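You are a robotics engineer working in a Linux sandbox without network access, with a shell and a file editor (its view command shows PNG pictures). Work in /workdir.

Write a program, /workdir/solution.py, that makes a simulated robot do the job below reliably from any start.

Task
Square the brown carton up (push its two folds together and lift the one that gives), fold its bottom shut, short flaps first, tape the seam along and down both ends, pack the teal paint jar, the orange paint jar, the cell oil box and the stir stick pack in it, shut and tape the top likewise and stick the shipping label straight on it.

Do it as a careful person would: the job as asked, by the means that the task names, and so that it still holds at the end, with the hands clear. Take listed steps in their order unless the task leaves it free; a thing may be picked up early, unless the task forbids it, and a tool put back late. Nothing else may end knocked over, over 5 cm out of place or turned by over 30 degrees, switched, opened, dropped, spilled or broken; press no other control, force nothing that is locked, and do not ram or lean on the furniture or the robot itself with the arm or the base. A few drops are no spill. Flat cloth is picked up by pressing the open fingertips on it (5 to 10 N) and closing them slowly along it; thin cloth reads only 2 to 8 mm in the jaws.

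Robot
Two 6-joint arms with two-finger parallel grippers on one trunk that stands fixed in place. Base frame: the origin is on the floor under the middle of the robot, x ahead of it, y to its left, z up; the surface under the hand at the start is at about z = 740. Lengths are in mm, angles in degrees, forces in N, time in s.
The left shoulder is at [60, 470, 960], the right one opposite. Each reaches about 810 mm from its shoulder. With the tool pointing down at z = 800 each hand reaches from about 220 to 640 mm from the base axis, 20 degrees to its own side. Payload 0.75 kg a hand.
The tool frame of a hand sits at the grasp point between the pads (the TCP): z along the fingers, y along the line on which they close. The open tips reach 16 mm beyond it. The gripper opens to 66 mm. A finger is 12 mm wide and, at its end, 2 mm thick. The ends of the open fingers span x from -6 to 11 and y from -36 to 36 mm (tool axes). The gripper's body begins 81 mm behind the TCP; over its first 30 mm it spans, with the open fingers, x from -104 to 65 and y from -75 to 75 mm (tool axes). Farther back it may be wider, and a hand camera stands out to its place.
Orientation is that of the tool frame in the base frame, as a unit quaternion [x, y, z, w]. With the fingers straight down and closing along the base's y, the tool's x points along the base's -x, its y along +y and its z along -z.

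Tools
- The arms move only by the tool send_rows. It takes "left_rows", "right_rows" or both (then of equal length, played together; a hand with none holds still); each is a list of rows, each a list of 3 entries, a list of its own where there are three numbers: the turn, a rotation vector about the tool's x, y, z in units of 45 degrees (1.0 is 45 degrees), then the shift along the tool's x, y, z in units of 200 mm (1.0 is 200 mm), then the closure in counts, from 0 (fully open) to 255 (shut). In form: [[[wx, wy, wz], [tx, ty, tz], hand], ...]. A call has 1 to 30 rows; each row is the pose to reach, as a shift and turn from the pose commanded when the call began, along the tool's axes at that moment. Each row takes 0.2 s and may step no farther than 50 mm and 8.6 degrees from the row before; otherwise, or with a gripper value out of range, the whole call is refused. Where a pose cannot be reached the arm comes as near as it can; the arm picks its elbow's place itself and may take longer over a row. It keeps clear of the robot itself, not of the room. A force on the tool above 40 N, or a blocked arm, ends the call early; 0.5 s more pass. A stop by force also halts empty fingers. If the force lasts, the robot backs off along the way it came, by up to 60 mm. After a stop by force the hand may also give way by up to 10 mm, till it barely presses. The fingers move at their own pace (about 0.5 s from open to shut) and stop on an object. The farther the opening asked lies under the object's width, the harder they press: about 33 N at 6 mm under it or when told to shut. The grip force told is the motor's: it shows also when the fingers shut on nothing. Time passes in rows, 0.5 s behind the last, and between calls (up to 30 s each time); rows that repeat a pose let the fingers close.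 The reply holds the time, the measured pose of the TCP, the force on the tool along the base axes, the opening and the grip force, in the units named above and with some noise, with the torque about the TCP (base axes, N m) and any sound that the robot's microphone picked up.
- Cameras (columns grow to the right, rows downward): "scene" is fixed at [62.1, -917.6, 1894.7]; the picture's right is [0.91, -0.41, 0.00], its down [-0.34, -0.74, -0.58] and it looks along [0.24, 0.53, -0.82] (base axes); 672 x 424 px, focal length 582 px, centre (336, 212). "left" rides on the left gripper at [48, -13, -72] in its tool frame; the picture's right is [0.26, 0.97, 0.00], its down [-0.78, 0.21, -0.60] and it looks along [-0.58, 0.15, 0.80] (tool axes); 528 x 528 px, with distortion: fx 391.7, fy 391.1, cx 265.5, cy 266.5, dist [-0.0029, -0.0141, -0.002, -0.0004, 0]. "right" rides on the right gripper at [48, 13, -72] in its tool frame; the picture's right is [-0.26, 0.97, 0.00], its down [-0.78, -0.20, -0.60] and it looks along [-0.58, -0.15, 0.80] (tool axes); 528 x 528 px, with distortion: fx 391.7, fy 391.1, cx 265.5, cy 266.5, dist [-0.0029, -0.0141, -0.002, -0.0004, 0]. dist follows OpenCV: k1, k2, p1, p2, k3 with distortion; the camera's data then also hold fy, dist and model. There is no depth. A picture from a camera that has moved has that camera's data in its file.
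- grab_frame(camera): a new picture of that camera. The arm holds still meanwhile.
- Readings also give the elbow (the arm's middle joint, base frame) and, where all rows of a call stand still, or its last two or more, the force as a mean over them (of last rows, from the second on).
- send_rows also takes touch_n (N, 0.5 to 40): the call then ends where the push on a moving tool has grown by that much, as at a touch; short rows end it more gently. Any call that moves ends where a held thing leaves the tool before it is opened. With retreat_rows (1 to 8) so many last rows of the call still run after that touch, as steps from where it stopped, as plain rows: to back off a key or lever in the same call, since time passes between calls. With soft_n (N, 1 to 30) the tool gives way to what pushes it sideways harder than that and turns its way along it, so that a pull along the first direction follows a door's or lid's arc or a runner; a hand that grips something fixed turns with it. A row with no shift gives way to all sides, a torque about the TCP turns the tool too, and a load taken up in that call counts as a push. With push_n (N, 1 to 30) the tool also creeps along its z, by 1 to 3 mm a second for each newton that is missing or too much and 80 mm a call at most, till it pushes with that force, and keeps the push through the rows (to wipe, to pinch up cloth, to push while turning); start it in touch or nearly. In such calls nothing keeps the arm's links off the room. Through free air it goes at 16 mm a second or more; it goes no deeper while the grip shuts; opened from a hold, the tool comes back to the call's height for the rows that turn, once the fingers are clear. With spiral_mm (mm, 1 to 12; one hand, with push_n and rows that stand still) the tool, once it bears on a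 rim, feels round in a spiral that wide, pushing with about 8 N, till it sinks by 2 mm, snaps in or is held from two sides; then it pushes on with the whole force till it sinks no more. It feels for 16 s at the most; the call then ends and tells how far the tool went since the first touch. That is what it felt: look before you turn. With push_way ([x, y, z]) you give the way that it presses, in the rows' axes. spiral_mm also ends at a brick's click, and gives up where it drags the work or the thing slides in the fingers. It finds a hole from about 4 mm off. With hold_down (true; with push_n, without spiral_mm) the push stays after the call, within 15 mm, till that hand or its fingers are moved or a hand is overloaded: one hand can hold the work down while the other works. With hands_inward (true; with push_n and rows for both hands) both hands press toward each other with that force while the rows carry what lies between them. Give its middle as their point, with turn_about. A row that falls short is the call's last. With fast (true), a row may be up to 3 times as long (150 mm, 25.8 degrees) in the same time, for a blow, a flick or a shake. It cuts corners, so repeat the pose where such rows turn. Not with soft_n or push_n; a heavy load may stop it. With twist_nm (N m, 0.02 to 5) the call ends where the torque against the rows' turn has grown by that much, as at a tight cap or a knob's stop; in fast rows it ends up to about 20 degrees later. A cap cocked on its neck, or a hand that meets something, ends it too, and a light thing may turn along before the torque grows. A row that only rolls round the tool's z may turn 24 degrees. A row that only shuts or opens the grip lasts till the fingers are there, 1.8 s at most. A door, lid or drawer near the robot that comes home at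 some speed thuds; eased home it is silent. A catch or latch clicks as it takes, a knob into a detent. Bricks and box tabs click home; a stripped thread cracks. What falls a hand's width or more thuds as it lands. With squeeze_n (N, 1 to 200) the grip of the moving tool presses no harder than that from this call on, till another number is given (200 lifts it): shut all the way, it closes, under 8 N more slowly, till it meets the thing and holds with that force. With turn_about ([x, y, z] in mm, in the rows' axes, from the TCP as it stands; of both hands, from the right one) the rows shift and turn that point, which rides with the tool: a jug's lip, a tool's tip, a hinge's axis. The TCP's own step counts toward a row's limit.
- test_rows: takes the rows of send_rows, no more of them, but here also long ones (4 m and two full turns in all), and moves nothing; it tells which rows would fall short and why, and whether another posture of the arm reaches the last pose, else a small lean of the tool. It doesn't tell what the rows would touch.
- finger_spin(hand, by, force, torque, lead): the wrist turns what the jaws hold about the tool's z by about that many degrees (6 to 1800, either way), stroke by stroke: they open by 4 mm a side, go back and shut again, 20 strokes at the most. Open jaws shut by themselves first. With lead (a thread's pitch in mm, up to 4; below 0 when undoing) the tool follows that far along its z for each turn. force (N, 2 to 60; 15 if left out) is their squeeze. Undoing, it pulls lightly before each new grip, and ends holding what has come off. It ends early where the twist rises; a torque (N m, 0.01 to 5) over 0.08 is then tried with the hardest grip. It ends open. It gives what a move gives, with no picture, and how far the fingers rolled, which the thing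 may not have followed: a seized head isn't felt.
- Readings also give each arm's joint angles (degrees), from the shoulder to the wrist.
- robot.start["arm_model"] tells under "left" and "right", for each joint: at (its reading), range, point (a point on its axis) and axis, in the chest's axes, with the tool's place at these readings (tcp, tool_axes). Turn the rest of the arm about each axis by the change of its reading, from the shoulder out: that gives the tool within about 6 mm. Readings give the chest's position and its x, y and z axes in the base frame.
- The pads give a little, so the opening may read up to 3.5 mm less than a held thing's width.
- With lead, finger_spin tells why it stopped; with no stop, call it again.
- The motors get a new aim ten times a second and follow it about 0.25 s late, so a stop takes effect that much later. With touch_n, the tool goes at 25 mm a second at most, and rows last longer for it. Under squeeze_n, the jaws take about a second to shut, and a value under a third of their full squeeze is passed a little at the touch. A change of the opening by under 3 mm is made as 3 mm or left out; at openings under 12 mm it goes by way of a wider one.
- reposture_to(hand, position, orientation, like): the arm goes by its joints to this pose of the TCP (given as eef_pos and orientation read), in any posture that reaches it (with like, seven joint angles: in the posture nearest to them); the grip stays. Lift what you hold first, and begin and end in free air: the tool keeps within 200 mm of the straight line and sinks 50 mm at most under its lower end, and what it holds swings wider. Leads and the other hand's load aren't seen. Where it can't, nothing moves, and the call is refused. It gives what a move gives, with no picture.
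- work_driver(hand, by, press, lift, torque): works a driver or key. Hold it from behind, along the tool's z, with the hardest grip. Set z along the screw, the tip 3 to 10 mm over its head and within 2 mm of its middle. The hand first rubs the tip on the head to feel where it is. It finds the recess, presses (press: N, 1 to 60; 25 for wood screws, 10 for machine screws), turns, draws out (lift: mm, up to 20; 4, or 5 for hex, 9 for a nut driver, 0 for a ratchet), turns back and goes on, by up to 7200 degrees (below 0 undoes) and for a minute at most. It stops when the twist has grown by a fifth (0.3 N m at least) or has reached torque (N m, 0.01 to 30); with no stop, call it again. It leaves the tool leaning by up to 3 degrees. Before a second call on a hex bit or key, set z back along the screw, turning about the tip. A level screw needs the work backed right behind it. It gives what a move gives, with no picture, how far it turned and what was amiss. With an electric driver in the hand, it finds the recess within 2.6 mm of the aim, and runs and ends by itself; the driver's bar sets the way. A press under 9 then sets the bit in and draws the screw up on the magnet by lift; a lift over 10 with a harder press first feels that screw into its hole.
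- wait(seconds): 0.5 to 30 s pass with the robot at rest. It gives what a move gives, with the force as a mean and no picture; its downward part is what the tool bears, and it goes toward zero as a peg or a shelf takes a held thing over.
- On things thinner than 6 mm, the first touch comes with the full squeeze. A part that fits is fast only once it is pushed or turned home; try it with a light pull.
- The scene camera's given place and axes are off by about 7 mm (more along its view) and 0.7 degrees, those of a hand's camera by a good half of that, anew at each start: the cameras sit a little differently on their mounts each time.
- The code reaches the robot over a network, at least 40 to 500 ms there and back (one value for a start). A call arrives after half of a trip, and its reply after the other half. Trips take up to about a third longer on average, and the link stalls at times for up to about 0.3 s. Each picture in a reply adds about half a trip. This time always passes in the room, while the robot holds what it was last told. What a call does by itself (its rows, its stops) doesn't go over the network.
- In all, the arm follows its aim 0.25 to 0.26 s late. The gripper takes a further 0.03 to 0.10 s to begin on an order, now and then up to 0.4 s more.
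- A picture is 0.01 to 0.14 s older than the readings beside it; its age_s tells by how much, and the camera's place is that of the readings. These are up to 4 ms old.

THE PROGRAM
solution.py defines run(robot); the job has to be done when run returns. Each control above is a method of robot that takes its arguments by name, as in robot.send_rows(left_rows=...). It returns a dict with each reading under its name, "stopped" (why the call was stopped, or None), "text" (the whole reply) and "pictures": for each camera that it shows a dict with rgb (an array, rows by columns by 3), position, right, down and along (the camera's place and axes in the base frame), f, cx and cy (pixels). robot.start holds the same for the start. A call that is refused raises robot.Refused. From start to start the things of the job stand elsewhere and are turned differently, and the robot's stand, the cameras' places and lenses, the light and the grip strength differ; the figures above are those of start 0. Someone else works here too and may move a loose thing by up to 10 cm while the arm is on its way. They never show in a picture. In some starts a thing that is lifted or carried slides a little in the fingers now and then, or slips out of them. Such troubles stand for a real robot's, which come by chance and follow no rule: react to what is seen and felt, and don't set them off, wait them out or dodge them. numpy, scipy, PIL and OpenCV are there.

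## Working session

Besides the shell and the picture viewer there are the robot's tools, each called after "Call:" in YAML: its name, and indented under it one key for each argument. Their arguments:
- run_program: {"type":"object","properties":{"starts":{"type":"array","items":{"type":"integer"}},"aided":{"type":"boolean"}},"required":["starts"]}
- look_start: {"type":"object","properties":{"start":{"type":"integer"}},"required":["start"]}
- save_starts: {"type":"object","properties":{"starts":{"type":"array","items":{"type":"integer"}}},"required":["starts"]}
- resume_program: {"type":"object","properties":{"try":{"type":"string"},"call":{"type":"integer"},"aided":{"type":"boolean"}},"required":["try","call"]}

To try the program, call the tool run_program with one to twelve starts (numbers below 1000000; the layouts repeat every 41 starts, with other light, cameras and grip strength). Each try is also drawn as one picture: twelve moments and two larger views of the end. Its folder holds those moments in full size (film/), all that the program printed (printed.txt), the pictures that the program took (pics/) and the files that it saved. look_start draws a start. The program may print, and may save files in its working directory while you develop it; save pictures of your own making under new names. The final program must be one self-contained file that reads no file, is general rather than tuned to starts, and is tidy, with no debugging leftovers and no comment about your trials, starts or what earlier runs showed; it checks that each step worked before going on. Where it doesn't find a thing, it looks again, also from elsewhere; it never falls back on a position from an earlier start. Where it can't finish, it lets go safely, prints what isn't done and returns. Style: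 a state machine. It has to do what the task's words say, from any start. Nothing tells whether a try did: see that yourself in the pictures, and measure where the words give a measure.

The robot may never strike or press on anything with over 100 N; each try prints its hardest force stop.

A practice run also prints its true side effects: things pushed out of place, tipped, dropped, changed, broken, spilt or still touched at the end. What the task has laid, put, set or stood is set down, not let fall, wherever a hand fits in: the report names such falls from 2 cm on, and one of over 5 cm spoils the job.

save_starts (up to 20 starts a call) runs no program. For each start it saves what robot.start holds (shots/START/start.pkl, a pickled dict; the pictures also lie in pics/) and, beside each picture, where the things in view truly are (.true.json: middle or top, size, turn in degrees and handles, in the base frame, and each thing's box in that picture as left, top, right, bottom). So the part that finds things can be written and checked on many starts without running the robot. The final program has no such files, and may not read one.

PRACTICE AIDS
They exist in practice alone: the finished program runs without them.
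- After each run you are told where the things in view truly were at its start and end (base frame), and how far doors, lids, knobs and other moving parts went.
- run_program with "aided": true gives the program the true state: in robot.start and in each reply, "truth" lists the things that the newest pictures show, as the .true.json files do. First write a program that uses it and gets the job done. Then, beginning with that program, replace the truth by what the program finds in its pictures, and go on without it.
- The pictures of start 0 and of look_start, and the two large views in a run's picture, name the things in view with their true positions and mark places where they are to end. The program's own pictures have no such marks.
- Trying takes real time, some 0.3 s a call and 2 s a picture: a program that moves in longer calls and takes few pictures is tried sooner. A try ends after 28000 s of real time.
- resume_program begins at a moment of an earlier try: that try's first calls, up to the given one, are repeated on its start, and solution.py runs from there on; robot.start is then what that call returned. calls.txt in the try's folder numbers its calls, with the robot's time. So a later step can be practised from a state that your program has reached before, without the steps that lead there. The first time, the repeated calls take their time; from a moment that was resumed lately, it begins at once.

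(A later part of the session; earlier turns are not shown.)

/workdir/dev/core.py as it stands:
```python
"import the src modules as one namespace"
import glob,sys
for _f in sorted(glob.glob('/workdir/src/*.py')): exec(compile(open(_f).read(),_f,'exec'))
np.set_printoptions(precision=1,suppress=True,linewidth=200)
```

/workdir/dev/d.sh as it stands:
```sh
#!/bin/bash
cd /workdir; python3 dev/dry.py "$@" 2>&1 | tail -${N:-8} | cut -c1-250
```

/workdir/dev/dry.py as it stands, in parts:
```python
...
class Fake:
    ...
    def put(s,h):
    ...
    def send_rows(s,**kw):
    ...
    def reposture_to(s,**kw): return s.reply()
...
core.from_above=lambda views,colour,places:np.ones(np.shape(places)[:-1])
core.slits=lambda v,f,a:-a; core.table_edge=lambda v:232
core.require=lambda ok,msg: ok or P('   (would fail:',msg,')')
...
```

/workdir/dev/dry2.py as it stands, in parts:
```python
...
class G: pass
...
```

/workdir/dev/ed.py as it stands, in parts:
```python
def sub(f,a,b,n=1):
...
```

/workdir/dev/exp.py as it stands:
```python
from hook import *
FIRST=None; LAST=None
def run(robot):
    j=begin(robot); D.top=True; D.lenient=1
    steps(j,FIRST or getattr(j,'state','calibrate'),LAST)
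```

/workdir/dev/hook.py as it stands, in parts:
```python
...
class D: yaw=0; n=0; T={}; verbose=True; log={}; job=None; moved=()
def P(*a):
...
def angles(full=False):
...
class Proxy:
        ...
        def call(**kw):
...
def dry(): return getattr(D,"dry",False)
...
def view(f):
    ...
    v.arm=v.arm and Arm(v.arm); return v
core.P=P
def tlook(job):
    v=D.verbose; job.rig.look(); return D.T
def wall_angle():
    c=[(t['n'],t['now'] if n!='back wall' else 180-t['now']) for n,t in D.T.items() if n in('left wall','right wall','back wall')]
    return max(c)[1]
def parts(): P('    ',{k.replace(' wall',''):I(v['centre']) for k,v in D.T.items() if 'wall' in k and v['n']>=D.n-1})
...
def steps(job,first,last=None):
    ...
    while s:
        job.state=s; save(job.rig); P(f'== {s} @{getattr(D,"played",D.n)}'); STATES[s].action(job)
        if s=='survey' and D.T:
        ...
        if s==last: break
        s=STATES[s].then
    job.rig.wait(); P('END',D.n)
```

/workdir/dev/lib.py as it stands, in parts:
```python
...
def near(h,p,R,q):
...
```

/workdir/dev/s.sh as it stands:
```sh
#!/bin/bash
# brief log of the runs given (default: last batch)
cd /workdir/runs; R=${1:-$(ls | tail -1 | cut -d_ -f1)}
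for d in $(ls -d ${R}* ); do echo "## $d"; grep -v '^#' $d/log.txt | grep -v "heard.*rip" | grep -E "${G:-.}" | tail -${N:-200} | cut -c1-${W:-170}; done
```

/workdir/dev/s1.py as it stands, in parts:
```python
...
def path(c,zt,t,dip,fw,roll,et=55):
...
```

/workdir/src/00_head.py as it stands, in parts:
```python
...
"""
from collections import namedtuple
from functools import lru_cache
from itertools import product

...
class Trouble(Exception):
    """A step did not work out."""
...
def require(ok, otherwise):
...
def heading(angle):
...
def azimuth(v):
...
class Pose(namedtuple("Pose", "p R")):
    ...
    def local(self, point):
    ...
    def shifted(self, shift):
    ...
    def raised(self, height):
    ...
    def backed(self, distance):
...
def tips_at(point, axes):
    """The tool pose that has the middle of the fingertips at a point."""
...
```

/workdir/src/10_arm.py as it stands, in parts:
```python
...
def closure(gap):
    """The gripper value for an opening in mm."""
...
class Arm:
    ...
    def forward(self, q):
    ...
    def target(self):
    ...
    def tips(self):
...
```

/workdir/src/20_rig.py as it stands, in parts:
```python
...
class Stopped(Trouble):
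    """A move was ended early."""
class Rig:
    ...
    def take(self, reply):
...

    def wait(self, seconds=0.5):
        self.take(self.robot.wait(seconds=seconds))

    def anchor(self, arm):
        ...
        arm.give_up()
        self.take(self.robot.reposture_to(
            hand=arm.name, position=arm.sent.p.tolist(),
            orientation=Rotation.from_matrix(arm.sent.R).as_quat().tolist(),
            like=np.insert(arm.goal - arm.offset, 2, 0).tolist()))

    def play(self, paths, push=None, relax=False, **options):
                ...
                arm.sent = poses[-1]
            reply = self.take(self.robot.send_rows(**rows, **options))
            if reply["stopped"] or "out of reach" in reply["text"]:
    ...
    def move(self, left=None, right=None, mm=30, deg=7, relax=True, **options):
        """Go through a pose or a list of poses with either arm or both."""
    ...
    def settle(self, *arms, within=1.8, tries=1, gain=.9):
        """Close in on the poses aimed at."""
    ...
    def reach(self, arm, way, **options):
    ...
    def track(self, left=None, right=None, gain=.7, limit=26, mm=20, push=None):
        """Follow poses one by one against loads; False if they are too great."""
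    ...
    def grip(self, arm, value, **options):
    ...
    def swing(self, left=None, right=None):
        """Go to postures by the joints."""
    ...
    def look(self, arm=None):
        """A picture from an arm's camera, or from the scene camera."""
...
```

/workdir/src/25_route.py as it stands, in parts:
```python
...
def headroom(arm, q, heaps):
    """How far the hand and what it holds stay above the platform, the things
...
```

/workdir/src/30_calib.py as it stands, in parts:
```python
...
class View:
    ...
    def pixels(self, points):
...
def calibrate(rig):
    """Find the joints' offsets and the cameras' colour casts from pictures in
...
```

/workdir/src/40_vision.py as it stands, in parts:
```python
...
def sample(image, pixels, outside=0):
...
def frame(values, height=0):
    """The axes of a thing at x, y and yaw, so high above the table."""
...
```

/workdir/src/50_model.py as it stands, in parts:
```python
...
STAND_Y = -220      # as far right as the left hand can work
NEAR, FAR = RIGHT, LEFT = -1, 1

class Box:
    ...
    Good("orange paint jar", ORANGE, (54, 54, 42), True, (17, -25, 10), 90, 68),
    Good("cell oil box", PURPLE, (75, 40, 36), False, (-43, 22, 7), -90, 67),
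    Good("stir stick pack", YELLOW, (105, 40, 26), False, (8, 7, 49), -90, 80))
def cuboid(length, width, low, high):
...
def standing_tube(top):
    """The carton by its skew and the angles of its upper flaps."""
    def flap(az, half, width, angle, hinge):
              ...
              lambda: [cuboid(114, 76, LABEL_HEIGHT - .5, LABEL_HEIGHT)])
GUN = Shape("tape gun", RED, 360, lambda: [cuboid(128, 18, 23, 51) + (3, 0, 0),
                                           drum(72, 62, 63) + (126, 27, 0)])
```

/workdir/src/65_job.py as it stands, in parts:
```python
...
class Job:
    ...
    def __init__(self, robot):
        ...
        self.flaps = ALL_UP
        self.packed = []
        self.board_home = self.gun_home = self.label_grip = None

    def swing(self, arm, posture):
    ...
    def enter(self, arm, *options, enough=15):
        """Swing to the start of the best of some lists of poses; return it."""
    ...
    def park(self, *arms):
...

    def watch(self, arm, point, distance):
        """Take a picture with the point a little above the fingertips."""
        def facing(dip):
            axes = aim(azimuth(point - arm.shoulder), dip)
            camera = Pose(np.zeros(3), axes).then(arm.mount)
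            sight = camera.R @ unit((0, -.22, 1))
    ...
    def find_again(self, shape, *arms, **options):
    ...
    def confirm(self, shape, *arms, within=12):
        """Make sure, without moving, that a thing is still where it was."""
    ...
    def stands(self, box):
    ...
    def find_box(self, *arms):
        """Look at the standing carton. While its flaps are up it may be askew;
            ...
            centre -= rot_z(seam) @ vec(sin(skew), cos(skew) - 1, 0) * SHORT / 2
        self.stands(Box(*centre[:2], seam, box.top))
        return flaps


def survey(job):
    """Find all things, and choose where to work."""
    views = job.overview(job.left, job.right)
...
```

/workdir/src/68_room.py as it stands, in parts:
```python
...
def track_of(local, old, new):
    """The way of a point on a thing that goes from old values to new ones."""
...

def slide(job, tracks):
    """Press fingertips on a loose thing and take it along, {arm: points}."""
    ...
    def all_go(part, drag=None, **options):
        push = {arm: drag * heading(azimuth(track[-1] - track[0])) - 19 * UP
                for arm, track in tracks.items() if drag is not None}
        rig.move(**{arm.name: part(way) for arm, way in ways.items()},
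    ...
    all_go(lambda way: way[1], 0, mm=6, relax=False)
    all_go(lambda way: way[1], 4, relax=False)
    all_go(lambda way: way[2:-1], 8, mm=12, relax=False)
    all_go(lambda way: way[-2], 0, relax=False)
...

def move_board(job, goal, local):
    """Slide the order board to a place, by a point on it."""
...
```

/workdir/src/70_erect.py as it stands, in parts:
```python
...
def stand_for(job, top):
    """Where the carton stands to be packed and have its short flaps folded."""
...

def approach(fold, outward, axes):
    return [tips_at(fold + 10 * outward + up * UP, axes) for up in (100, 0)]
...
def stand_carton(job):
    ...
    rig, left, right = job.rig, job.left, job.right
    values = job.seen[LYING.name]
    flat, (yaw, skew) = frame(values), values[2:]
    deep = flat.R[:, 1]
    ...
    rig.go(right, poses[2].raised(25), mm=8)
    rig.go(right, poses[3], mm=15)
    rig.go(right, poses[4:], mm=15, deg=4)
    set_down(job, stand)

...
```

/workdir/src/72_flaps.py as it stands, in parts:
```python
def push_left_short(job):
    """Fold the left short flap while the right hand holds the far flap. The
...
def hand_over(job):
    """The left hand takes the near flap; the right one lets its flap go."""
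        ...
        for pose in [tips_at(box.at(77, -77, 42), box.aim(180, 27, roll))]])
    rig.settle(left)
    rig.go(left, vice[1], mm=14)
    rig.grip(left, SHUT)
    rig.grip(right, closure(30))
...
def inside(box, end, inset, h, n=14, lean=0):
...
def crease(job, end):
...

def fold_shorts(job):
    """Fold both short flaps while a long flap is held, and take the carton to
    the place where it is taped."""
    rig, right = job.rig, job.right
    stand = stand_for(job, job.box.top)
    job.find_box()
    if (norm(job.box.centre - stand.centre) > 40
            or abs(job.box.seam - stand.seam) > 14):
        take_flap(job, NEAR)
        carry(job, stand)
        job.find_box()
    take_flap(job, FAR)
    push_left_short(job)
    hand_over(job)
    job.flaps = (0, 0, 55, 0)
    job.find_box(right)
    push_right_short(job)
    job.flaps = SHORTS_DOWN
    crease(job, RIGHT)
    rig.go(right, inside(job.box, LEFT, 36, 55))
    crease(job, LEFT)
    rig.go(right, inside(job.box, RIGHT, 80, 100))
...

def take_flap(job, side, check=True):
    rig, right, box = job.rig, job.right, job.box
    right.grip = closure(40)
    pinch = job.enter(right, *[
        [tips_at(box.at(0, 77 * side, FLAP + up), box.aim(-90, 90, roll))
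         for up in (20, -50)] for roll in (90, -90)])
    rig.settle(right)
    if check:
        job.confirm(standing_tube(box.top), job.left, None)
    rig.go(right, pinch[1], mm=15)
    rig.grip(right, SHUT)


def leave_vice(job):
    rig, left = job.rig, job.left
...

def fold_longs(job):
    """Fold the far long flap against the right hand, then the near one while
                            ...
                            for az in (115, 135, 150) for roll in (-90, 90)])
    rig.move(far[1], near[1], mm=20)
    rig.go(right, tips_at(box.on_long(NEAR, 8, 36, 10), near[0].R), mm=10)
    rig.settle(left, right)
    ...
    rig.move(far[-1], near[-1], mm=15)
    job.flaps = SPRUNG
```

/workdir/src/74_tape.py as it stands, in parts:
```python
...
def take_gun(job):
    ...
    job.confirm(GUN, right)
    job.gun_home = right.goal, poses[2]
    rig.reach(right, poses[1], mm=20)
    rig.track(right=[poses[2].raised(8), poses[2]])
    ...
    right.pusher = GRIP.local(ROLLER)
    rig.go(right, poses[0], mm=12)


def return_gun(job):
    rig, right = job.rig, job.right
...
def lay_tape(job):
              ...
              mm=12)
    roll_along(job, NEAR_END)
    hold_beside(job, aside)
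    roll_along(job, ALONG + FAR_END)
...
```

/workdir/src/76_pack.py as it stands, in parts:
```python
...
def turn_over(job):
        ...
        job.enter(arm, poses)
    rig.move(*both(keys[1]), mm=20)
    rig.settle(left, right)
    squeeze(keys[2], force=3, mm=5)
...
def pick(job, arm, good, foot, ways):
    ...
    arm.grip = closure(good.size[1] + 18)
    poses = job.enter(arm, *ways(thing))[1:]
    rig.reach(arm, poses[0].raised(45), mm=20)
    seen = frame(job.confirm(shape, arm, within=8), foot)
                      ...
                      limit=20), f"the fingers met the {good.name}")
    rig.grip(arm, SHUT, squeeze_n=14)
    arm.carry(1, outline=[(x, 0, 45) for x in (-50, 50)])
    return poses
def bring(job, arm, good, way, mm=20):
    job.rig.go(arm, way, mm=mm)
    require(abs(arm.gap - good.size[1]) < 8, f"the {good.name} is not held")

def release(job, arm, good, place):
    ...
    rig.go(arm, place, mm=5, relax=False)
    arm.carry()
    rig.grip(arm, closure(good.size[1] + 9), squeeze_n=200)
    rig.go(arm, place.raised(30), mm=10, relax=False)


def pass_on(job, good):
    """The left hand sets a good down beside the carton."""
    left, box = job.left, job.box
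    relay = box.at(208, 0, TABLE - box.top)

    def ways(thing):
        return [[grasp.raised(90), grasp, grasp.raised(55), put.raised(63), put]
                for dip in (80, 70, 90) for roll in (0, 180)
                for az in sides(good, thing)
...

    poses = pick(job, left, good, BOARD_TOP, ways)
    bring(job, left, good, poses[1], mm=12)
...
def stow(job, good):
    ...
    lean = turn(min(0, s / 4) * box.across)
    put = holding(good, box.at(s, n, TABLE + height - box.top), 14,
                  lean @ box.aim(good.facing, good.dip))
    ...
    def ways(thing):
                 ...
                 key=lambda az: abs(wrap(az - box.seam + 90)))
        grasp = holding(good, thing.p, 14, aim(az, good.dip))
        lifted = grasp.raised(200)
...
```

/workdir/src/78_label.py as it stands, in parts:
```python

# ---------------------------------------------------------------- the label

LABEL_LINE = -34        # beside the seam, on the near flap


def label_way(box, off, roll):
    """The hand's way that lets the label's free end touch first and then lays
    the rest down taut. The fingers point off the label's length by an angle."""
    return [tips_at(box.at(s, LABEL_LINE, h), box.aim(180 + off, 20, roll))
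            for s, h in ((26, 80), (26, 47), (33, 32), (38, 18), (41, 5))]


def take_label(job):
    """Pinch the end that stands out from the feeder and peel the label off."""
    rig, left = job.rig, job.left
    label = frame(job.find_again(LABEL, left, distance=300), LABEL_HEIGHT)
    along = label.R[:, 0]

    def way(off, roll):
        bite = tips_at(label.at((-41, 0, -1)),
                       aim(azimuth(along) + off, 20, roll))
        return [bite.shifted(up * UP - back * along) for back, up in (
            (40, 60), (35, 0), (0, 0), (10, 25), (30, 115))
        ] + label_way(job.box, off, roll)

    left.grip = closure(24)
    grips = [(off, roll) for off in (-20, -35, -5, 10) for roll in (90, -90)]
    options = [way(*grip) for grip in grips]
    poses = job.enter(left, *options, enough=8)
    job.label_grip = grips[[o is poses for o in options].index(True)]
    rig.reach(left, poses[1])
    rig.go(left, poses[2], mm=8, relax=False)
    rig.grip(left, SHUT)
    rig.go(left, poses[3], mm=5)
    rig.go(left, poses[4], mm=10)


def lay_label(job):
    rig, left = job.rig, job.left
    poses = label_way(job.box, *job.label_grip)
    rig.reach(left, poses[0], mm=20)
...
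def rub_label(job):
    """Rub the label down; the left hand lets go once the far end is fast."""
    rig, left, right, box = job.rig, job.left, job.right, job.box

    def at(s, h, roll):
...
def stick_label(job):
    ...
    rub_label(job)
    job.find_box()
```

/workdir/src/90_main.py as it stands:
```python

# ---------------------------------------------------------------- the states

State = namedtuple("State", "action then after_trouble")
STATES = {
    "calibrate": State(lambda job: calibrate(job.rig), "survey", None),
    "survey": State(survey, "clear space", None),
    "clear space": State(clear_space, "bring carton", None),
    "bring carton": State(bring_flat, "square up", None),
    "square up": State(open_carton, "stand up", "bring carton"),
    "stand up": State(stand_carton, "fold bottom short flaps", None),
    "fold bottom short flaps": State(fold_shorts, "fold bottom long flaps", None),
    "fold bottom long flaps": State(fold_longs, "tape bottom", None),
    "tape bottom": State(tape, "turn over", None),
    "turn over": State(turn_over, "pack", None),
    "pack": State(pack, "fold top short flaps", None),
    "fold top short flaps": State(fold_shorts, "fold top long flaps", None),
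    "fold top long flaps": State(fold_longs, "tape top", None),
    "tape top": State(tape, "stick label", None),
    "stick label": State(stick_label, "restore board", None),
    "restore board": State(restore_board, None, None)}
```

View /workdir/dev/a.png

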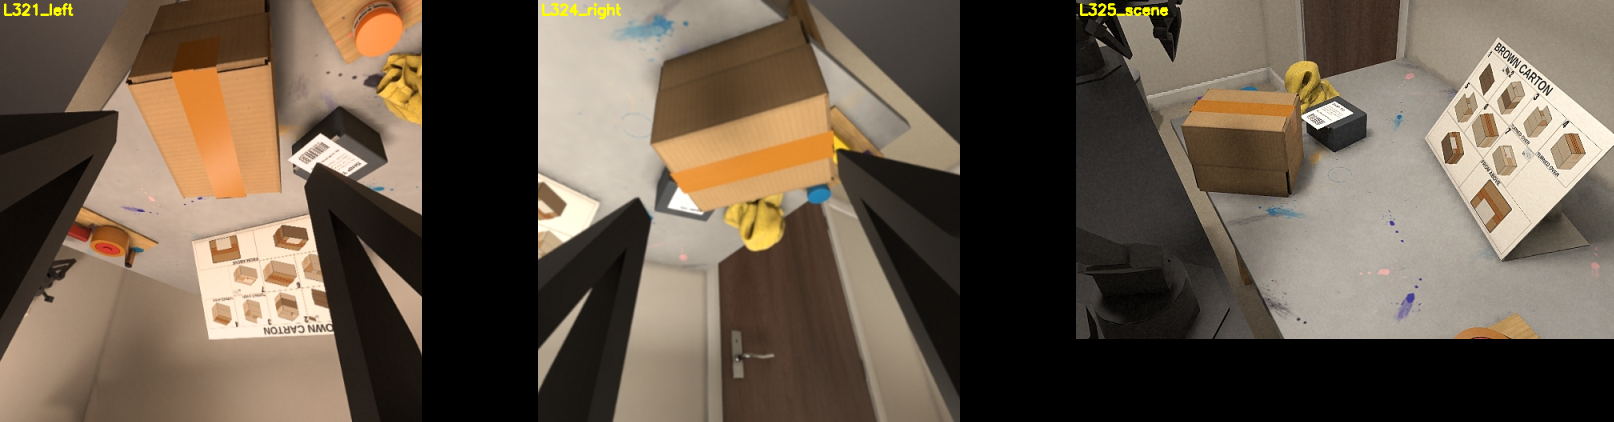

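```bash
cd /workdir; cp -r src src_ctx10; grep -h "^#" runs/10[5-6]_start46/log.txt | grep -oE "^#[0-9]+|g[0-9]+" | tr '\n' ' ' | sed 's/#/\n/g' | awk '{k=$2" "$3; if(k!=p) printf "%s:%s%s  ",$1,$2,$3; p=k}' | cut -c1-1500; sed -n '/^def calibrate/,$p' src/30_calib.py; grep -n "places" src/30_calib.py | tail -3; python3 - <<'E'
import sys; sys.path.insert(0,'dev')
from hook import *
b=Box(349,-104,143,ON_FLAPS)
for f in('L321_left','L324_right','L325_scene'):
    v=view('runs/110_start46/'+f+'.png')
    for s,h in((108.5,-25),(50,0),(-50,0)):
        c=sample(v.rgb,v.pixels(np.array([[b.at(s,n+o,h) for n in range(-9,10,2)] for o in(0,-48,48)]))).mean(1); print(f,s,(100*c[:,2]/c[:,0]).round())
E
```

```text
:  3:g66g66  5:g66  83:g0  90:g66  99:g0  106:g66  111:g0  116:g0g0  117:g0  119:g0g0  139:g66  149:g3  150:g2  153:g30  155:g66  160:g40  164:g2  166:g36  172:g35  175:g36  184:g2  185:g30  187:g0  190:g2g0  195:g0  196:g2g0  199:g0  215:g40  217:g2  218:g30  221:g2  224:g30  226:g66  231:g0  233:g0g0  
def calibrate(rig):
    """Find the joints' offsets and the cameras' colour casts from pictures in
    many postures."""
    for arm in rig.arms:
        rig.anchor(arm)
    rig.swing(PARK, PARK)
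    views = [rig.look()]
    for arm in rig.arms:
        for posture in SURVEY[arm.name]:
            rig.swing(**{arm.name: vec(*posture)})
            views.append(rig.look(arm))
        rig.swing(**{arm.name: PARK})
    errors, doubt, agreeing, places = adjust(views)
    require(agreeing > .5 and doubt[[0, 3, 4, 12, 15, 16]].max() < .25,
            "the calibration is not sure enough")
    rig.scene_error = errors[24:]
    for arm, own in zip(rig.arms, errors[:24].reshape(2, 12)):
        arm.goal = arm.goal + own[:6] - arm.offset
        arm.offset, arm.mount_error = own[:6], own[6:]
    rig.greys = {arm: table_colour([view for view in views if view.arm is arm])
                 for arm in (None, *rig.arms)}
    rig.wait()


176:        places = places - np.clip(moved @ np.r_[step, 1], -60, 60)
177:    return errors, np.sqrt(covariance.diagonal()), np.mean(root > .5), places
212:    errors, doubt, agreeing, places = adjust(views)
L321_left 108.5 [10. 38. 37.]
L321_left 50 [25. 46. 45.]
L321_left -50 [43. 47. 46.]
L324_right 108.5 [33. 54. 26.]
L324_right 50 [21. 52. 51.]
L324_right -50 [25. 52. 52.]
L325_scene 108.5 [52. 52. 20.]
L325_scene 50 [21. 53. 52.]
L325_scene -50 [22. 52. 53.]
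```

```bash
cd /workdir; python3 - <<'E'
import sys; sys.path.insert(0,'dev')
from ed import *
sub('00',"from collections import namedtuple\nfrom functools import lru_cache\n","from collections import Counter, namedtuple\nfrom contextlib import suppress\nfrom functools import lru_cache, partial\n")
# rig: refused calls are troubles
sub('20','''    def wait(self, seconds=0.5):
        self.take(self.robot.wait(seconds=seconds))
''','''    def call(self, control, **arguments):
        try:
            return self.take(getattr(self.robot, control)(**arguments))
        except self.robot.Refused as refusal:
            raise Stopped(refusal) from None

    def wait(self):
        self.call("wait", seconds=.5)
''')
sub('20','''        self.take(self.robot.reposture_to(
            hand=arm.name, position=arm.sent.p.tolist(),
            orientation=Rotation.from_matrix(arm.sent.R).as_quat().tolist(),
            like=np.insert(arm.goal - arm.offset, 2, 0).tolist()))
''','''        self.call("reposture_to", hand=arm.name, position=arm.sent.p.tolist(),
                  orientation=Rotation.from_matrix(arm.sent.R).as_quat().tolist(),
                  like=np.insert(arm.goal - arm.offset, 2, 0).tolist())
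''')
sub('20','self.take(self.robot.send_rows(**rows, **options))','self.call("send_rows", **rows, **options)')
# job
sub('65','''        self.packed = []
        self.board_home = self.gun_home = self.label_grip = None
''','''        self.taken = {}             # where each hand took what it holds
        self.board_home = None
''')
sub('65','''    def watch(self, arm, point, distance):
        """Take a picture with the point a little above the fingertips."""
        def facing(dip):
            axes = aim(azimuth(point - arm.shoulder), dip)
''','''    def grasp(self, arm, above, **options):
        """Shut the hand, which has come down from the posture above."""
        self.taken[arm] = above, arm.target
        self.rig.grip(arm, SHUT, **options)

    def holds(self, arm, name, width):
        if arm.gap < width / 3:
            self.taken.pop(arm, None)
            arm.carry()
        require(width / 3 < arm.gap < width + 8, f"the {name} is not held")

    def put_back(self, arm):
        """Return what a hand holds to where it was taken."""
        above, grasp = self.taken[arm]
        self.swing(arm, above)
        self.rig.go(arm, grasp.raised(55), mm=15)
        arm.carry()
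        self.rig.go(arm, grasp, mm=8)
        del self.taken[arm]
        self.rig.grip(arm, OPEN, squeeze_n=200)
        self.rig.go(arm, arm.forward(above), mm=20)

    def watch(self, arm, point, distance, az=None):
        """Take a picture with the point a little above the fingertips."""
        def facing(dip):
            axes = aim(azimuth(point - arm.shoulder) if az is None else az, dip)
''')
sub('65','''        self.stands(Box(*centre[:2], seam, box.top))
        return flaps
''','''        self.stands(Box(*centre[:2], seam, box.top))
        return flaps

    def confirm_box(self, *arms):
        self.confirm(standing_tube(self.box.top), *arms, None)
''')
# flaps
put('72','fold_shorts','''
def fold_shorts(job):
    """Fold both short flaps while a long flap is held, and take the carton to
    the place where it is taped."""
    rig, right = job.rig, job.right
    place_box(job, stand_for(job, job.box.top), 40, 14)
    take_flap(job, FAR)
    push_left_short(job)
    hand_over(job)
    job.flaps = max(job.flaps, (0, 0, 55, 0))
    job.find_box(right)
    push_right_short(job)
    job.flaps = SHORTS_DOWN
    crease(job, RIGHT)
    rig.go(right, inside(job.box, LEFT, 36, 55))
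    crease(job, LEFT)
    rig.go(right, inside(job.box, RIGHT, 80, 100))
    take_flap(job, NEAR, check=False)
    leave_vice(job)
    carry(job, spot_for(job))
''')
put('72','take_flap','''
def take_flap(job, side, check=True):
    rig, right, box = job.rig, job.right, job.box
    right.grip = closure(40)
    pinch = job.enter(right, *[
        [tips_at(box.at(0, 77 * side, FLAP + up), box.aim(-90, 90, roll))
         for up in (20, -50)] for roll in (90, -90)])
    rig.settle(right)
    if check:
        job.confirm_box(job.left)
    rig.go(right, pinch[1], mm=15)
    rig.grip(right, SHUT)
    job.holds(right, "flap", CARD)
''')
sub('72','''    rig.grip(left, SHUT)
    rig.grip(right, closure(30))
''','''    rig.grip(left, SHUT)
    job.holds(left, "flap", CARD)
    rig.grip(right, closure(30))
''')
sub('72','''def fold_longs(job):''','''def place_box(job, place, mm, deg):
    """See that the carton stands at a place. Returns its flaps' angles."""
    for _ in range(4):
        flaps, box = job.find_box(), job.box
        if norm(box.centre - place.centre) < mm and abs(box.seam - place.seam) < deg:
            return flaps
        if flaps[0] < 20:
            take_flap(job, NEAR)
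            carry(job, place)
        else:
            slide_box(job, place)
    raise Trouble("the carton cannot be brought to its place")


def fold_longs(job):''')
sub('72','''    job.find_box()
    rig, left, right, box = job.rig, job.left, job.right, job.box

    def stroke(side''','''    place_box(job, spot_for(job), 25, 8)
    rig, left, right, box = job.rig, job.left, job.right, job.box

    def stroke(side''')
sub('72','''    rig.move(far[1], near[1], mm=20)
''','''    job.confirm_box()
    rig.move(far[1], near[1], mm=20)
''')
sub('72','''    job.flaps = SPRUNG
''','''    job.flaps = SPRUNG
    require(min(job.find_box()[:2]) > 35, "a long flap has not stayed down")
''')
sub('70','''def approach(''','''def spot_for(job):
    """Where the carton stands to be shut, taped and labelled."""
    return Box(*job.spot[:2], SEAM, job.box.top)


def approach(''')
sub('70','''    values = job.seen[LYING.name]
    flat, (yaw, skew)''','''    values = job.find_again(LYING, right, distance=480)
    flat, (yaw, skew)''')
sub('70','''    rig.go(right, poses[3], mm=15)
    rig.go(right, poses[4:], mm=15, deg=4)
''','''    job.holds(right, "carton", CARD)
    rig.go(right, poses[3], mm=15)
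    job.holds(right, "carton", CARD)
    rig.go(right, poses[4:], mm=15, deg=4)
''')
sub('68','''def move_board(''','''def slide_box(job, place):
    """Slide the shut carton to a place, with a hand on each long flap."""
    old, new = (vec(*box.centre[:2], box.seam) for box in (job.box, place))
    height = place.top - TABLE
    slide(job, {job.left: track_of((80, -22, height), old, new),
                job.right: track_of((-80, 22, height), old, new)}, 13)
    job.stands(place)


def move_board(''')
sub('68','def slide(job, tracks):','def slide(job, tracks, force=19):')
sub('68','''        push = {arm: drag * heading(azimuth(track[-1] - track[0])) - 19 * UP
''','''        push = {arm: force * (drag * heading(azimuth(track[-1] - track[0])) - UP)
''')
sub('68','way[1], 4, relax','way[1], .2, relax'); sub('68','way[2:-1], 8, mm','way[2:-1], .42, mm')
# tape
sub('74','''    job.gun_home = right.goal, poses[2]
''','''    above = right.goal
''')
sub('74','''    rig.grip(right, SHUT)
    right.carry(4.3''','''    job.grasp(right, above)
    right.carry(4.3''')
sub('74','''    rig.go(right, poses[0], mm=12)
''','''    rig.go(right, poses[0], mm=12)
    job.holds(right, GUN.name, HANDLE)
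''')
sub('74','''BITE = ''','''HANDLE = 24
BITE = ''')
put('74','return_gun','')
sub('74','''    rig.settle(left)
    rig.track(left=poses[1:7])''','''    rig.settle(left)
    job.confirm_box()
    rig.track(left=poses[1:7])''')
sub('74','''    roll_along(job, NEAR_END)
''','''    job.holds(right, GUN.name, HANDLE)
    roll_along(job, NEAR_END)
''')
put('74','tape','''
def shows_tape(view, box, s, h):
    """Tape has less blue in it than the card on both sides of it."""
    red, _, blue = sample(view.rgb, view.pixels(np.array([
        [box.at(s, middle + n, h) for n in range(-9, 10, 2)]
        for middle in (0, -48, 48)]))).mean(1).T + 1
    return blue[0] / red[0] < .8 * min(blue[1:] / red[1:])


def tape(job):
    """Tape the seam along and down both ends, and see that it holds."""
    place_box(job, spot_for(job), 25, 6)
    take_gun(job)
    lay_tape(job)
    job.put_back(job.right)
    job.flaps = ALL_DOWN
    flaps, box = job.find_box(), job.box
    if min(flaps[:2]) < 75:
        job.flaps = SPRUNG
        raise Trouble("the tape does not hold the flaps down")
    for arm, end in ((job.left, LEFT), (job.right, RIGHT)):
        view = job.watch(arm, box.at(end * HALF_LONG, 0, 0), 280,
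                         azimuth(-end * box.along))
        require(shows_tape(view, box, end * HALF_LONG, -25),
                "the tape does not reach down both ends")
''')
# pack
sub('76','''    rig, left, right, box = job.rig, job.left, job.right, job.box
    place = stand_for''','''    place_box(job, spot_for(job), 40, 10)
    rig, left, right, box = job.rig, job.left, job.right, job.box
    place = stand_for''')
sub('76','''    rig.move(*both(keys[1]), mm=20)
''','''    job.confirm_box()
    rig.move(*both(keys[1]), mm=20)
''')
sub('76','''    poses = job.enter(arm, *ways(thing))[1:]
''','''    poses, above = job.enter(arm, *ways(thing))[1:], arm.goal
''')
sub('76',"    rig.grip(arm, SHUT, squeeze_n=14)\n","    job.grasp(arm, above, squeeze_n=14)\n")
sub('76','''    require(abs(arm.gap - good.size[1]) < 8, f"the {good.name} is not held")''','''    job.holds(arm, good.name, good.size[1])''')
sub('76','''    arm.carry()
    rig.grip(arm, closure(good''','''    arm.carry()
    del job.taken[arm]
    rig.grip(arm, closure(good''')
sub('76','''    relay = box.at(208, 0, TABLE - box.top)

    def ways(thing):
''','''    relay = box.at(RELAY, 0, TABLE - box.top)
    on_board = np.abs(frame(job.seen[BOARD.name]).local(
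        frame(job.seen[good.name]).p)).max() < 100

    def ways(thing):
        require(crowding(job, good, box) < 20,
                f"the {good.name} is too close to the carton")
''')
sub('76',"for dip in (80, 70, 90) for roll","for dip in (80, 70, 90, 60) for roll")
sub('76',"pick(job, left, good, BOARD_TOP, ways)","pick(job, left, good, BOARD_TOP * on_board, ways)")
sub('76','''def pass_on(job, good):''','''def crowding(job, good, box):
    """How much room the hand lacks between a good and the carton."""
    return max(0, RELAY - (frame(job.seen[good.name]).p - box.centre) @ box.along)


def pass_on(job, good):''')
sub('76',"TABLE + height - box.top), 14,","TABLE + height - box.top), 12,"); sub('76',"thing.p, 14, aim","thing.p, 12, aim")
sub('50',"(-43, 22, 7)","(-43, 24, 15)")
sub('50',"NEAR, FAR =","RELAY = 208         # where, along the seam, goods pass from hand to hand\nNEAR, FAR =")
put('76','pack','''
def pack(job, good):
    stand = stand_for(job, ON_BOTTOM)
    x, y, top = stand.at(-crowding(job, good, stand), 0, 0)
    place_box(job, Box(x, y, stand.seam, top), 18, 12)
    pass_on(job, good)
    stow(job, good)
''')
open('src/78_label.py','w').write('''

# ---------------------------------------------------------------- the label

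LABEL_LINE = -34        # beside the seam, on the near flap


def label_way(box, off, roll):
    """The hand's way that lets the label's free end touch first and then lays
    the rest down taut. The fingers point off the label's length by an angle."""
    return [tips_at(box.at(s, LABEL_LINE, h), box.aim(180 + off, 20, roll))
            for s, h in ((26, 80), (26, 47), (33, 32), (38, 18), (41, 5))]


def take_label(job):
    """Pinch the end that stands out from the feeder and peel the label off.
    Returns how it is held."""
    rig, left = job.rig, job.left
    label = frame(job.find_again(LABEL, left, distance=300), LABEL_HEIGHT)
    along = label.R[:, 0]

    def way(off, roll):
        bite = tips_at(label.at((-41, 0, -1)),
                       aim(azimuth(along) + off, 20, roll))
        return [bite.shifted(up * UP - back * along) for back, up in (
            (40, 60), (35, 0), (0, 0), (10, 25), (30, 115))
        ] + label_way(job.box, off, roll)

    left.grip = closure(24)
    ways = {grip: way(*grip) for grip in product((-20, -35, -5, 10), (90, -90))}
    poses, above = job.enter(left, *ways.values(), enough=8), left.goal
    rig.reach(left, poses[1])
    job.confirm(LABEL, None, within=8)
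    rig.go(left, poses[2], mm=8, relax=False)
    job.grasp(left, above)
    rig.go(left, poses[3], mm=5)
    rig.go(left, poses[4], mm=10)
    return next(grip for grip in ways if ways[grip] is poses)


def lay_label(job, grip):
    rig, left = job.rig, job.left
    rig.go(left, label_way(job.box, *grip)[0], mm=20)
    job.find_box(job.right)
    poses = label_way(job.box, *grip)
    rig.reach(left, poses[0], mm=20)
    del job.taken[left]
    rig.go(left, poses[1:], mm=5, relax=False)


def press_label(job):
    """Press the label on; the left hand lets go once the far end is fast."""
    rig, left, right, box = job.rig, job.left, job.right, job.box

    def at(s, h, axes):
        return tips_at(box.at(s, LABEL_LINE, h), axes)

    def dab(*places):
        for s in places:
            rig.go(right, at(s, 12, right.target.R), mm=15)
            rig.go(right, at(s, 1, right.target.R), mm=5, push={right: -7 * UP})
            rig.go(right, at(s, 14, right.target.R), mm=8)

    right.grip = closure(40)
    poses = job.enter(right, *[
        [at(s, h, box.aim(0, 64, roll)) for s, h in ((-48, 50), (-48, 2), (48, 2))]
        for roll in (0, 180)])
    dab(-46, -22)
    rig.grip(left, closure(10))
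    rig.go(left, [left.target.backed(22).raised(3),
                  left.target.backed(30).raised(60)], mm=8)
    job.park(left)
    dab(2, 26, 49)
    rig.go(right, poses[0])


def stick_label(job):
    place_box(job, spot_for(job), 30, 8)
    lay_label(job, take_label(job))
    press_label(job)
    job.find_box()
    box = job.box
    views = [job.rig.look(arm) for arm in job.rig.arms]
    found = fit(STUCK, (*box.at(0, LABEL_LINE, 0)[:2], box.seam), views)
    require(found.quality > SURE, "the label is not on the carton")
    if abs(found.values[2] - box.seam) > 6:
        print("the label is on, but not straight")
''')
sub('50','''GUN = Shape''','''STUCK = Shape("label on the carton", WHITE, 180,
              lambda: [cuboid(114, 76, 106, 106.5)])
GUN = Shape''')
open('src/90_main.py','w').write('''

# ---------------------------------------------------------------- the states

def let_go(job):
    """Put back what the hands hold and take them clear of the work."""
    rig = job.rig
    for arm in rig.arms:
        if arm not in job.taken:
            with suppress(Trouble):
                rig.grip(arm, closure(arm.gap + 12), relax=True, squeeze_n=200)
    for arm in (job.right, job.left):
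        steep = arm.target.R[2, 2] < -.8
        with suppress(Trouble):
            if arm.tips[2] < TABLE + 270 and not steep:
                rig.go(arm, arm.target.backed(45), mm=15)
        with suppress(Trouble):
            while headroom(arm, arm.goal, job.heaps) < 10:
                rig.go(arm, arm.target.raised(50), mm=15)
        with suppress(Trouble):
            if arm in job.taken:
                job.put_back(arm)
            job.park(arm)


# What a state does, the next state, and the state to go on from after trouble.
State = namedtuple("State", "action then retry", defaults=[None])
STATES = {
    "calibrate": State(lambda job: calibrate(job.rig), "survey"),
    "survey": State(survey, "clear space"),
    "clear space": State(clear_space, "bring carton"),
    "bring carton": State(bring_flat, "square up"),
    "square up": State(open_carton, "stand up", "bring carton"),
    "stand up": State(stand_carton, "fold bottom short flaps"),
    "fold bottom short flaps": State(fold_shorts, "fold bottom long flaps"),
    "fold bottom long flaps": State(fold_longs, "tape bottom"),
    "tape bottom": State(tape, "turn over"),
    "turn over": State(turn_over, "pack teal jar"),
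    "pack teal jar": State(partial(pack, good=GOODS[0]), "pack orange jar"),
    "pack orange jar": State(partial(pack, good=GOODS[1]), "pack cell oil"),
    "pack cell oil": State(partial(pack, good=GOODS[2]), "pack stir sticks"),
    "pack stir sticks": State(partial(pack, good=GOODS[3]), "fold top short flaps"),
    "fold top short flaps": State(fold_shorts, "fold top long flaps"),
    "fold top long flaps": State(fold_longs, "tape top"),
    "tape top": State(tape, "stick label"),
    "stick label": State(stick_label, "restore board"),
    "restore board": State(restore_board, None)}
ATTEMPTS = 4


def step(job, name, troubles):
    """Work one state. Returns the next one, or None at the end."""
    state = STATES[name]
    try:
        state.action(job)
        return state.then
    except Trouble as trouble:
        print(f"{name}: {trouble}")
    troubles[name] += 1
    if troubles[name] < ATTEMPTS:
        let_go(job)
        return state.retry or name
    print("not done:", ", ".join(list(STATES)[list(STATES).index(name):]))
    return None


def run(robot):
    job, troubles = Job(robot), Counter()
    name = "calibrate"
    while name:
        name = step(job, name, troubles)
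    let_go(job)
''')
sub('dev/hook.py',"STATES[s].action(job)","nxt=step(job,s,tr)")
sub('dev/hook.py',"    s=first\n","    s=first; tr=Counter()\n")
sub('dev/hook.py',"        s=STATES[s].then\n","        s=nxt\n    if not s: let_go(job)\n")
sub('dev/hook.py',"core.P=P\n","""core.P=P
def _print(*a):
    import traceback; e=sys.exc_info()[2]
    P('! TROUBLE',D.n,*a,[f.filename.split('/')[-1][:2]+':%d'%f.lineno for f in traceback.extract_tb(e) if 'src' in f.filename][1:5] if e else '')
core.print=_print
""")
sub('dev/dry.py',"core.slits=","core.shows_tape=lambda *a:True; core.Job.holds=lambda *a:None; core.slits=")
sub('dev/exp.py',"D.lenient=1","D.lenient=0")
E
dev/d.sh 110_start46 251; grep -n "^== \|^#48[0-9]" runs/110_start46/log.txt | tail -3 | cut -c1-60; cat dev/dry2.py | head -70
```

```text
dry end 779
250:#486 r [375 -291 790] e[-3 5 -2] F[4 6 -6] g0 W89 B:90,-
251:#487 r [376 -241 962] e[0 -1 0] F[1 0 -4] g0 W89 B:90,-,
252:#488 l [221 4 1066] e[1 -2 1] F[-2 3 0] g66 W89 B:90,-,-
#!/usr/bin/env python3
# usage: dry2.py [-u STATE] layouts... : kinematic run of the whole state machine with ideal vision; prints failures and small clearances
import os; os.environ['OMP_NUM_THREADS']=os.environ['OPENBLAS_NUM_THREADS']='1'
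import sys,json,pickle,traceback; sys.path.insert(0,'/workdir/dev')
from core import *
import core
import layouts
SITES=json.load(open('/workdir/dev/sites.json')); R0=pickle.load(open('/workdir/shots/0/start.pkl','rb'))
class G: pass
class Fake:
    class Refused(Exception): pass
    def __init__(s): s.start=R0; s.r=dict(R0,stopped=None,heard=None,text='')
    def send_rows(s,**kw):
        G.calls+=1
        for a in G.job.rig.arms:
            h=a.name; q=a.goal; p=a.forward(q)
            s.r[h+'_eef_pos']=p.p.tolist(); s.r[h+'_orientation']=Rotation.from_matrix(p.R).as_quat().tolist(); s.r[h+'_joint angles']=np.insert(q,2,0).tolist(); s.r[h+'_ft_force']=[0,0,0]; s.r[h+'_finger_gap']=66*(1-a.grip/255)
        return s.r
    def reposture_to(s,**kw): return s.r
    def wait(s,**kw): return s.r
def note(k,v,lim):
    if v<lim:
        fr=[x for x in traceback.extract_stack() if '/src/7' in x.filename or '/src/68' in x.filename]
        k=(f'{fr[-1].name[:9]}{fr[-1].lineno}' if fr else G.state,k); G.low[k]=min(G.low.get(k,99),v)
def boxdist(pts,pose,lo,hi):
    l=pose.local(pts); return np.maximum(vec(*lo)-l,l-vec(*hi)).max(1).min()
DENSE=np.vstack([HAND_POINTS,[(x,y,z) for x in(-22,22) for y in(-37,0,37) for z in(-81,-111)],[(-65,y,-81) for y in(-25,25)]]); DENSE=DENSE[DENSE[:,2]<0]
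def points(a,q):
    g=33*(1-a.grip/255)+2; ax,pt,tool=a.links(q)
    return tool.at(np.vstack([DENSE,[(0,y*(g+t),z) for y in(-1,1) for z,t in((16,0),(-30,14))],*a.held])),np.linspace(pt[2],pt[3],6)
play0=Rig.play
def play(s,paths,*a,**k):
    j=G.job
    for i in range(len(next(iter(paths.values())))):
        P={m:points(m,paths[m][i] if m in paths else m.goal) for m in s.arms}
        (pl,fl),(pr,fr)=P.values(); d=lambda a,b:norm(a[:,None]-b,axis=2).min()
        note('arms',min(d(pl,pr),d(pl,fr)-30,d(fl,pr)-30),14)
        for m in paths:
            p=P[m][0]; n=m.name[0]
            note(n+'plat',(p-PLATFORM)[:,::2].max(1).min(),6); note(n+'table',p[:len(DENSE),2].min()-TABLE,6)
            note(n+'joint',m.margin(paths[m][i]),3.5); note(n+'elbow',paths[m][i][2]-CRANK,14)
            if 'label' not in G.state: note(n+'label',boxdist(p,frame(j.seen['label']),(-57,-59,0),(86,59,76)),8)
            if len(j.packed)<4 and G.state not in('pack','clear space'): note(n+'goods',boxdist(p,frame(j.seen[BOARD.name]),(-88,-88,0),(88,88,50)),4)
    return play0(s,paths,*a,**k)
Rig.play=play; Rig.look=lambda s,arm=None:setattr(G,'pics',G.pics+1)
core.fit=lambda shape,guess,views,*a:Fit(1,np.array(guess,float))
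core.require=lambda ok,msg:None
core.table_edge=lambda v:G.edge; core.slits=lambda v,f,a:-a
core.search=lambda shape,views,*v,**k:Fit(1,G.true[shape.name].copy())
core.from_above=lambda views,colour,places:np.ones(np.shape(places)[:-1])
loc0=Job.locate
def loc(j,shape,guess,*a,**k):
    if os.environ.get('V') and G.state=='bring carton': G.path+=' '+str(np.rint(guess).astype(int))
    return loc0(j,shape,guess,*a,**k)
Job.locate=loc
def one(s):
    G.path=str(np.rint(SITES[s]['flat']).astype(int)) if os.environ.get('V') else ''
    T=layouts.layout(s); S=SITES[s]; G.edge=max(S['e']+12,228); G.calls=G.pics=0; G.low={}
    t=T.get('red tape gun') or dict(handles=[[358,-620,777]],yaw=0)
    G.true={'flat carton':vec(*S['flat']),'order board':vec(*S['board'],5),'label':vec(*S['label']),'tape gun':vec(*t['handles'][0][:2],t['yaw'])}
    for g,p in zip(GOODS,((-50,55),(50,55),(-65,-45),(38,-45))): G.true[g.name]=vec(*frame(S['board']).at((*p,0))[:2],S['board'][2]+90*('oil' in g.name))
    j=G.job=Job(Fake()); j.seen=dict(G.true); err=''
    for a in j.rig.arms: a.goal=a.q=PARK; a.sent=a.command(PARK)
    G.state='survey'
    while G.state and G.state!=UNTIL:
        try: STATES[G.state].action(j)
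        except Exception as e: err=f'FAIL {G.state}: {e!r} '+str([(f.filename.split('/')[-1][:2],f.lineno) for f in traceback.extract_tb(e.__traceback__)][1:4]); break
        G.state=STATES[G.state].then
    return f'{s} x{j.spot[0]:.0f} c{G.calls} p{G.pics} '+' '.join(f"{a}:{b}={v:.0f}" for (a,b),v in G.low.items())+' '+err+G.path
if __name__=='__main__':
```

```bash
cd /workdir; sed -i "s/^FIRST=.*/FIRST='pack stir sticks'; LAST=None/" dev/exp.py; python3 - <<'E'
import sys; sys.path.insert(0,'dev')
from ed import *
sub('dev/dry2.py',"if len(j.packed)<4 and G.state not in('pack','clear space')","if not any(w in G.state for w in('pack','clear','top','label','restore'))")
sub('dev/dry2.py',"core.table_edge=","core.shows_tape=lambda *a:True; core.Job.holds=lambda *a:None; core.table_edge=")
E
dev/d.sh 110_start46 487; sed -n 484,487p runs/110_start46/calls.txt
```

```text
dry end 778
484 1016.4 s send_rows
485 1019.0 s send_rows
486 1024.2 s send_rows
487 1024.4 s grab_frame
```

Call:
resume_program:
  try: "110_start46"
  call: 485
  aided: true

```text
start 46: the program ran to its end; ended at 1676 s after 355 calls; force stops 0; side effects: order board was pushed out of place; picture: runs/111_start46/film.png
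truly, at the start (base frame, mm): brown carton middle [457.0, -317.0, 742.0], turned -59.0 degrees; teal paint jar middle [445.0, 121.0, 769.0], turned -96.0 degrees; brown carton inside top [419.0, -340.0, 818.0], turned -59.0 degrees; orange paint jar middle [434.0, 21.0, 769.0], turned -96.0 degrees; cell oil box middle [347.0, 146.0, 766.0], turned -96.0 degrees; stir stick pack middle [336.0, 44.0, 761.0], turned -96.0 degrees; shipping label middle [564.0, -69.0, 815.0], turned -80.0 degrees; order board middle [385.0, 77.0, 744.0], turned -96.0 degrees; brown carton left bottom flap middle [369.0, -335.0, 748.0], turned to 0.0 degrees (shut 90.0, open 0.0); brown carton front bottom flap middle [381.0, -362.0, 742.0], turned to 0.0 degrees (shut 90.0, open 0.0); brown carton left wall middle [441.0, -291.0, 748.0], turned to 2.0 degrees (shut 90.0, open 0.0); rumpled yellow t-shirt middle [607.0, 133.0, 776.0], its own corners (two of the hem, then the upper outer ends) [[607.0, 213.0, 742.0], [618.0, 140.0, 742.0], [515.0, 86.0, 741.0], [690.0, 188.0, 741.0]], the middle of its top edge [594.0, 51.0, 745.0], 19% lying open; label feeder middle [589.0, -65.0, 777.0], turned -80.0 degrees; brown carton left top flap middle [514.0, -247.0, 748.0], turned to 0.0 degrees (shut 90.0, open 0.0); brown carton front top flap middle [533.0, -271.0, 742.0], turned to 0.0 degrees (shut 90.0, open 0.0); brown carton back bottom flap middle [458.0, -491.0, 751.0], turned to 0.0 degrees (shut 90.0, open 0.0)
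truly, at the end (base frame, mm): brown carton middle [424.0, -236.0, 792.0], turned -84.0 degrees; orange paint jar middle [320.0, -234.0, 767.0], turned 82.0 degrees; stir stick pack middle [357.0, -241.0, 800.0], turned 6.0 degrees; shipping label middle [564.0, -69.0, 815.0], turned -80.0 degrees; brown carton right top flap middle [354.0, -313.0, 845.0], turned to 82.0 degrees (shut 90.0, open 0.0); brown carton back top flap middle [271.0, -254.0, 882.0], turned to -1.0 degrees (shut 90.0, open 0.0); brown carton front top flap middle [424.0, -236.0, 881.0], turned to -0.0 degrees (shut 90.0, open 0.0); brown carton right wall middle [358.0, -351.0, 793.0], turned to 89.0 degrees (shut 90.0, open 0.0); brown carton left top flap middle [341.0, -170.0, 861.0], turned to 55.3 degrees (shut 90.0, open 0.0); brown carton back wall middle [271.0, -254.0, 793.0], turned to 91.0 degrees (shut 90.0, open 0.0)
truly, parts that move: brown carton left bottom flap turns from 90 (shut) to 0 (open) degrees: 0 at the start, 0 to 95.1 on the way, 89.7 at the end; brown carton front bottom flap turns from 90 (shut) to 0 (open) degrees: 0 at the start, -1.2 to 90.5 on the way, 89.9 at the end; brown carton left wall turns from 90 (shut) to 0 (open) degrees: 2 at the start, 2 to 89 on the way, 89 at the end; brown carton left top flap turns from 90 (shut) to 0 (open) degrees: 0 at the start, 0 to 101.7 on the way, 55.3 at the end; brown carton front top flap turns from 90 (shut) to 0 (open) degrees: 0 at the start, -1.7 to 4.9 on the way, -0 at the end; brown carton back bottom flap turns from 90 (shut) to 0 (open) degrees: 0 at the start, -7.8 to 90.6 on the way, 89.9 at the end; brown carton right bottom flap turns from 90 (shut) to 0 (open) degrees: 96.3 at the start, 89.7 to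 96.3 on the way, 89.7 at the end; brown carton right wall turns from 90 (shut) to 0 (open) degrees: 87.4 at the start, 87.4 to 89 on the way, 89 at the end
```

```bash
cd /workdir; N=70 dev/s.sh | sed 's/ B:[^ ]*//'
```

```text
## 111_start46
resumed from /workdir/runs/110_start46/states.bin 487 dist 7.1
== pack stir sticks @487
  loc #492 carton q84 [343 -225 101 -2 0 2 0 1] d[-1 -2 0] W89 T:0,-1,-1,0
  loc #495 stir s q71 [346 113 83] d[2 1 0] 
  con #498 stir s q94 [345 113 83] d[1 1 0] 
  loc #515 stir s q76 [305 -22 11] d[0 0 0] 
  con #519 stir s q19
! TROUBLE 519 pack stir sticks: the stir stick pack has moved ['76:193', '76:178', '76:92', '65:106']
== pack stir sticks @524
  loc #529 carton q81 [343 -226 101 -1 0 2 -1 1] d[0 -3 0] W89 T:0,-1,-1,0
  loc #532 stir s q0,69,0,0 [390 -30 13] d[0 0 0] 
! TROUBLE 532 pack stir sticks: the stir stick pack is too close to the carton ['76:192', '76:139', '76:90', '76:131']
== pack stir sticks @536
  loc #541 carton q81 [343 -226 101 -1 0 2 0 1] d[0 -3 0] W89 T:0,-1,-1,0
  con #545 carton q83 [342 -222 101 2 -1 1 -2 3] d[-2 1 0] 
  loc #557 carton q76 [350 -241 95 -1 1 2 1 0] d[6 -18 -6] W89 T:0,-1,-1,0
  loc #560 stir s q71 [390 -29 12] d[0 1 -1] 
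  con #564 stir s q93 [388 -30 13] d[-2 0 0] 
  loc #581 stir s q76 [332 -32 6] d[0 0 0] 
  con #585 stir s q88 [331 -32 6] d[-1 0 0] 
== fold top short flaps @599
  loc #604 carton q74 [350 -243 95 -1 0 2 0 1] d[6 -20 -6] W89 T:0,-1,-1,0
  con #608 carton q76 [349 -238 95 3 -2 1 -1 3] d[6 -14 -6] 
  loc #635 carton q79 [353 -250 94 -1 -3 3 55 1] d[9 -26 -7] W89 T:51,-1,0,0
! TROUBLE 653 fold top short flaps: a short flap does not go in far enough ['72:90', '72:75', '00:28']
== fold top short flaps @660
  loc #665 carton q72 [349 -244 97 0 -3 3 88 88] d[5 -21 -4] W89 T:51,75,0,0
  con #669 carton q70 [348 -240 97 4 -3 2 88 88] d[5 -17 -4] 
  loc #695 carton q86 [350 -246 95 -2 -3 3 88 88] d[7 -23 -6] W89 T:53,75,0,0
! TROUBLE 713 fold top short flaps: a short flap does not go in far enough ['72:90', '72:75', '00:28']
== fold top short flaps @720
  loc #725 carton q72 [350 -245 96 0 -3 3 88 88] d[7 -22 -5] W89 T:53,79,0,0
  con #729 carton q69 [349 -241 96 4 -3 3 88 88] d[6 -18 -5] 
  loc #756 carton q84 [351 -247 95 -2 -3 3 88 88] d[8 -24 -6] W89 T:54,79,0,0
! TROUBLE 774 fold top short flaps: a short flap does not go in far enough ['72:90', '72:75', '00:28']
== fold top short flaps @781
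  loc #786 carton q76 [351 -246 96 0 -3 3 88 88] d[8 -22 -5] W89 T:54,81,0,0
  con #790 carton q69 [350 -242 96 4 -3 2 88 88] d[7 -19 -5] 
  loc #816 carton q85 [353 -248 94 -2 -3 3 88 88] d[10 -25 -7] W89 T:55,81,0,0
! TROUBLE 834 fold top short flaps: a short flap does not go in far enough ['72:90', '72:75', '00:28']
! TROUBLE 834 not done: fold top short flaps, fold top long flaps, tape top, stick label, restore board 
END 842
```

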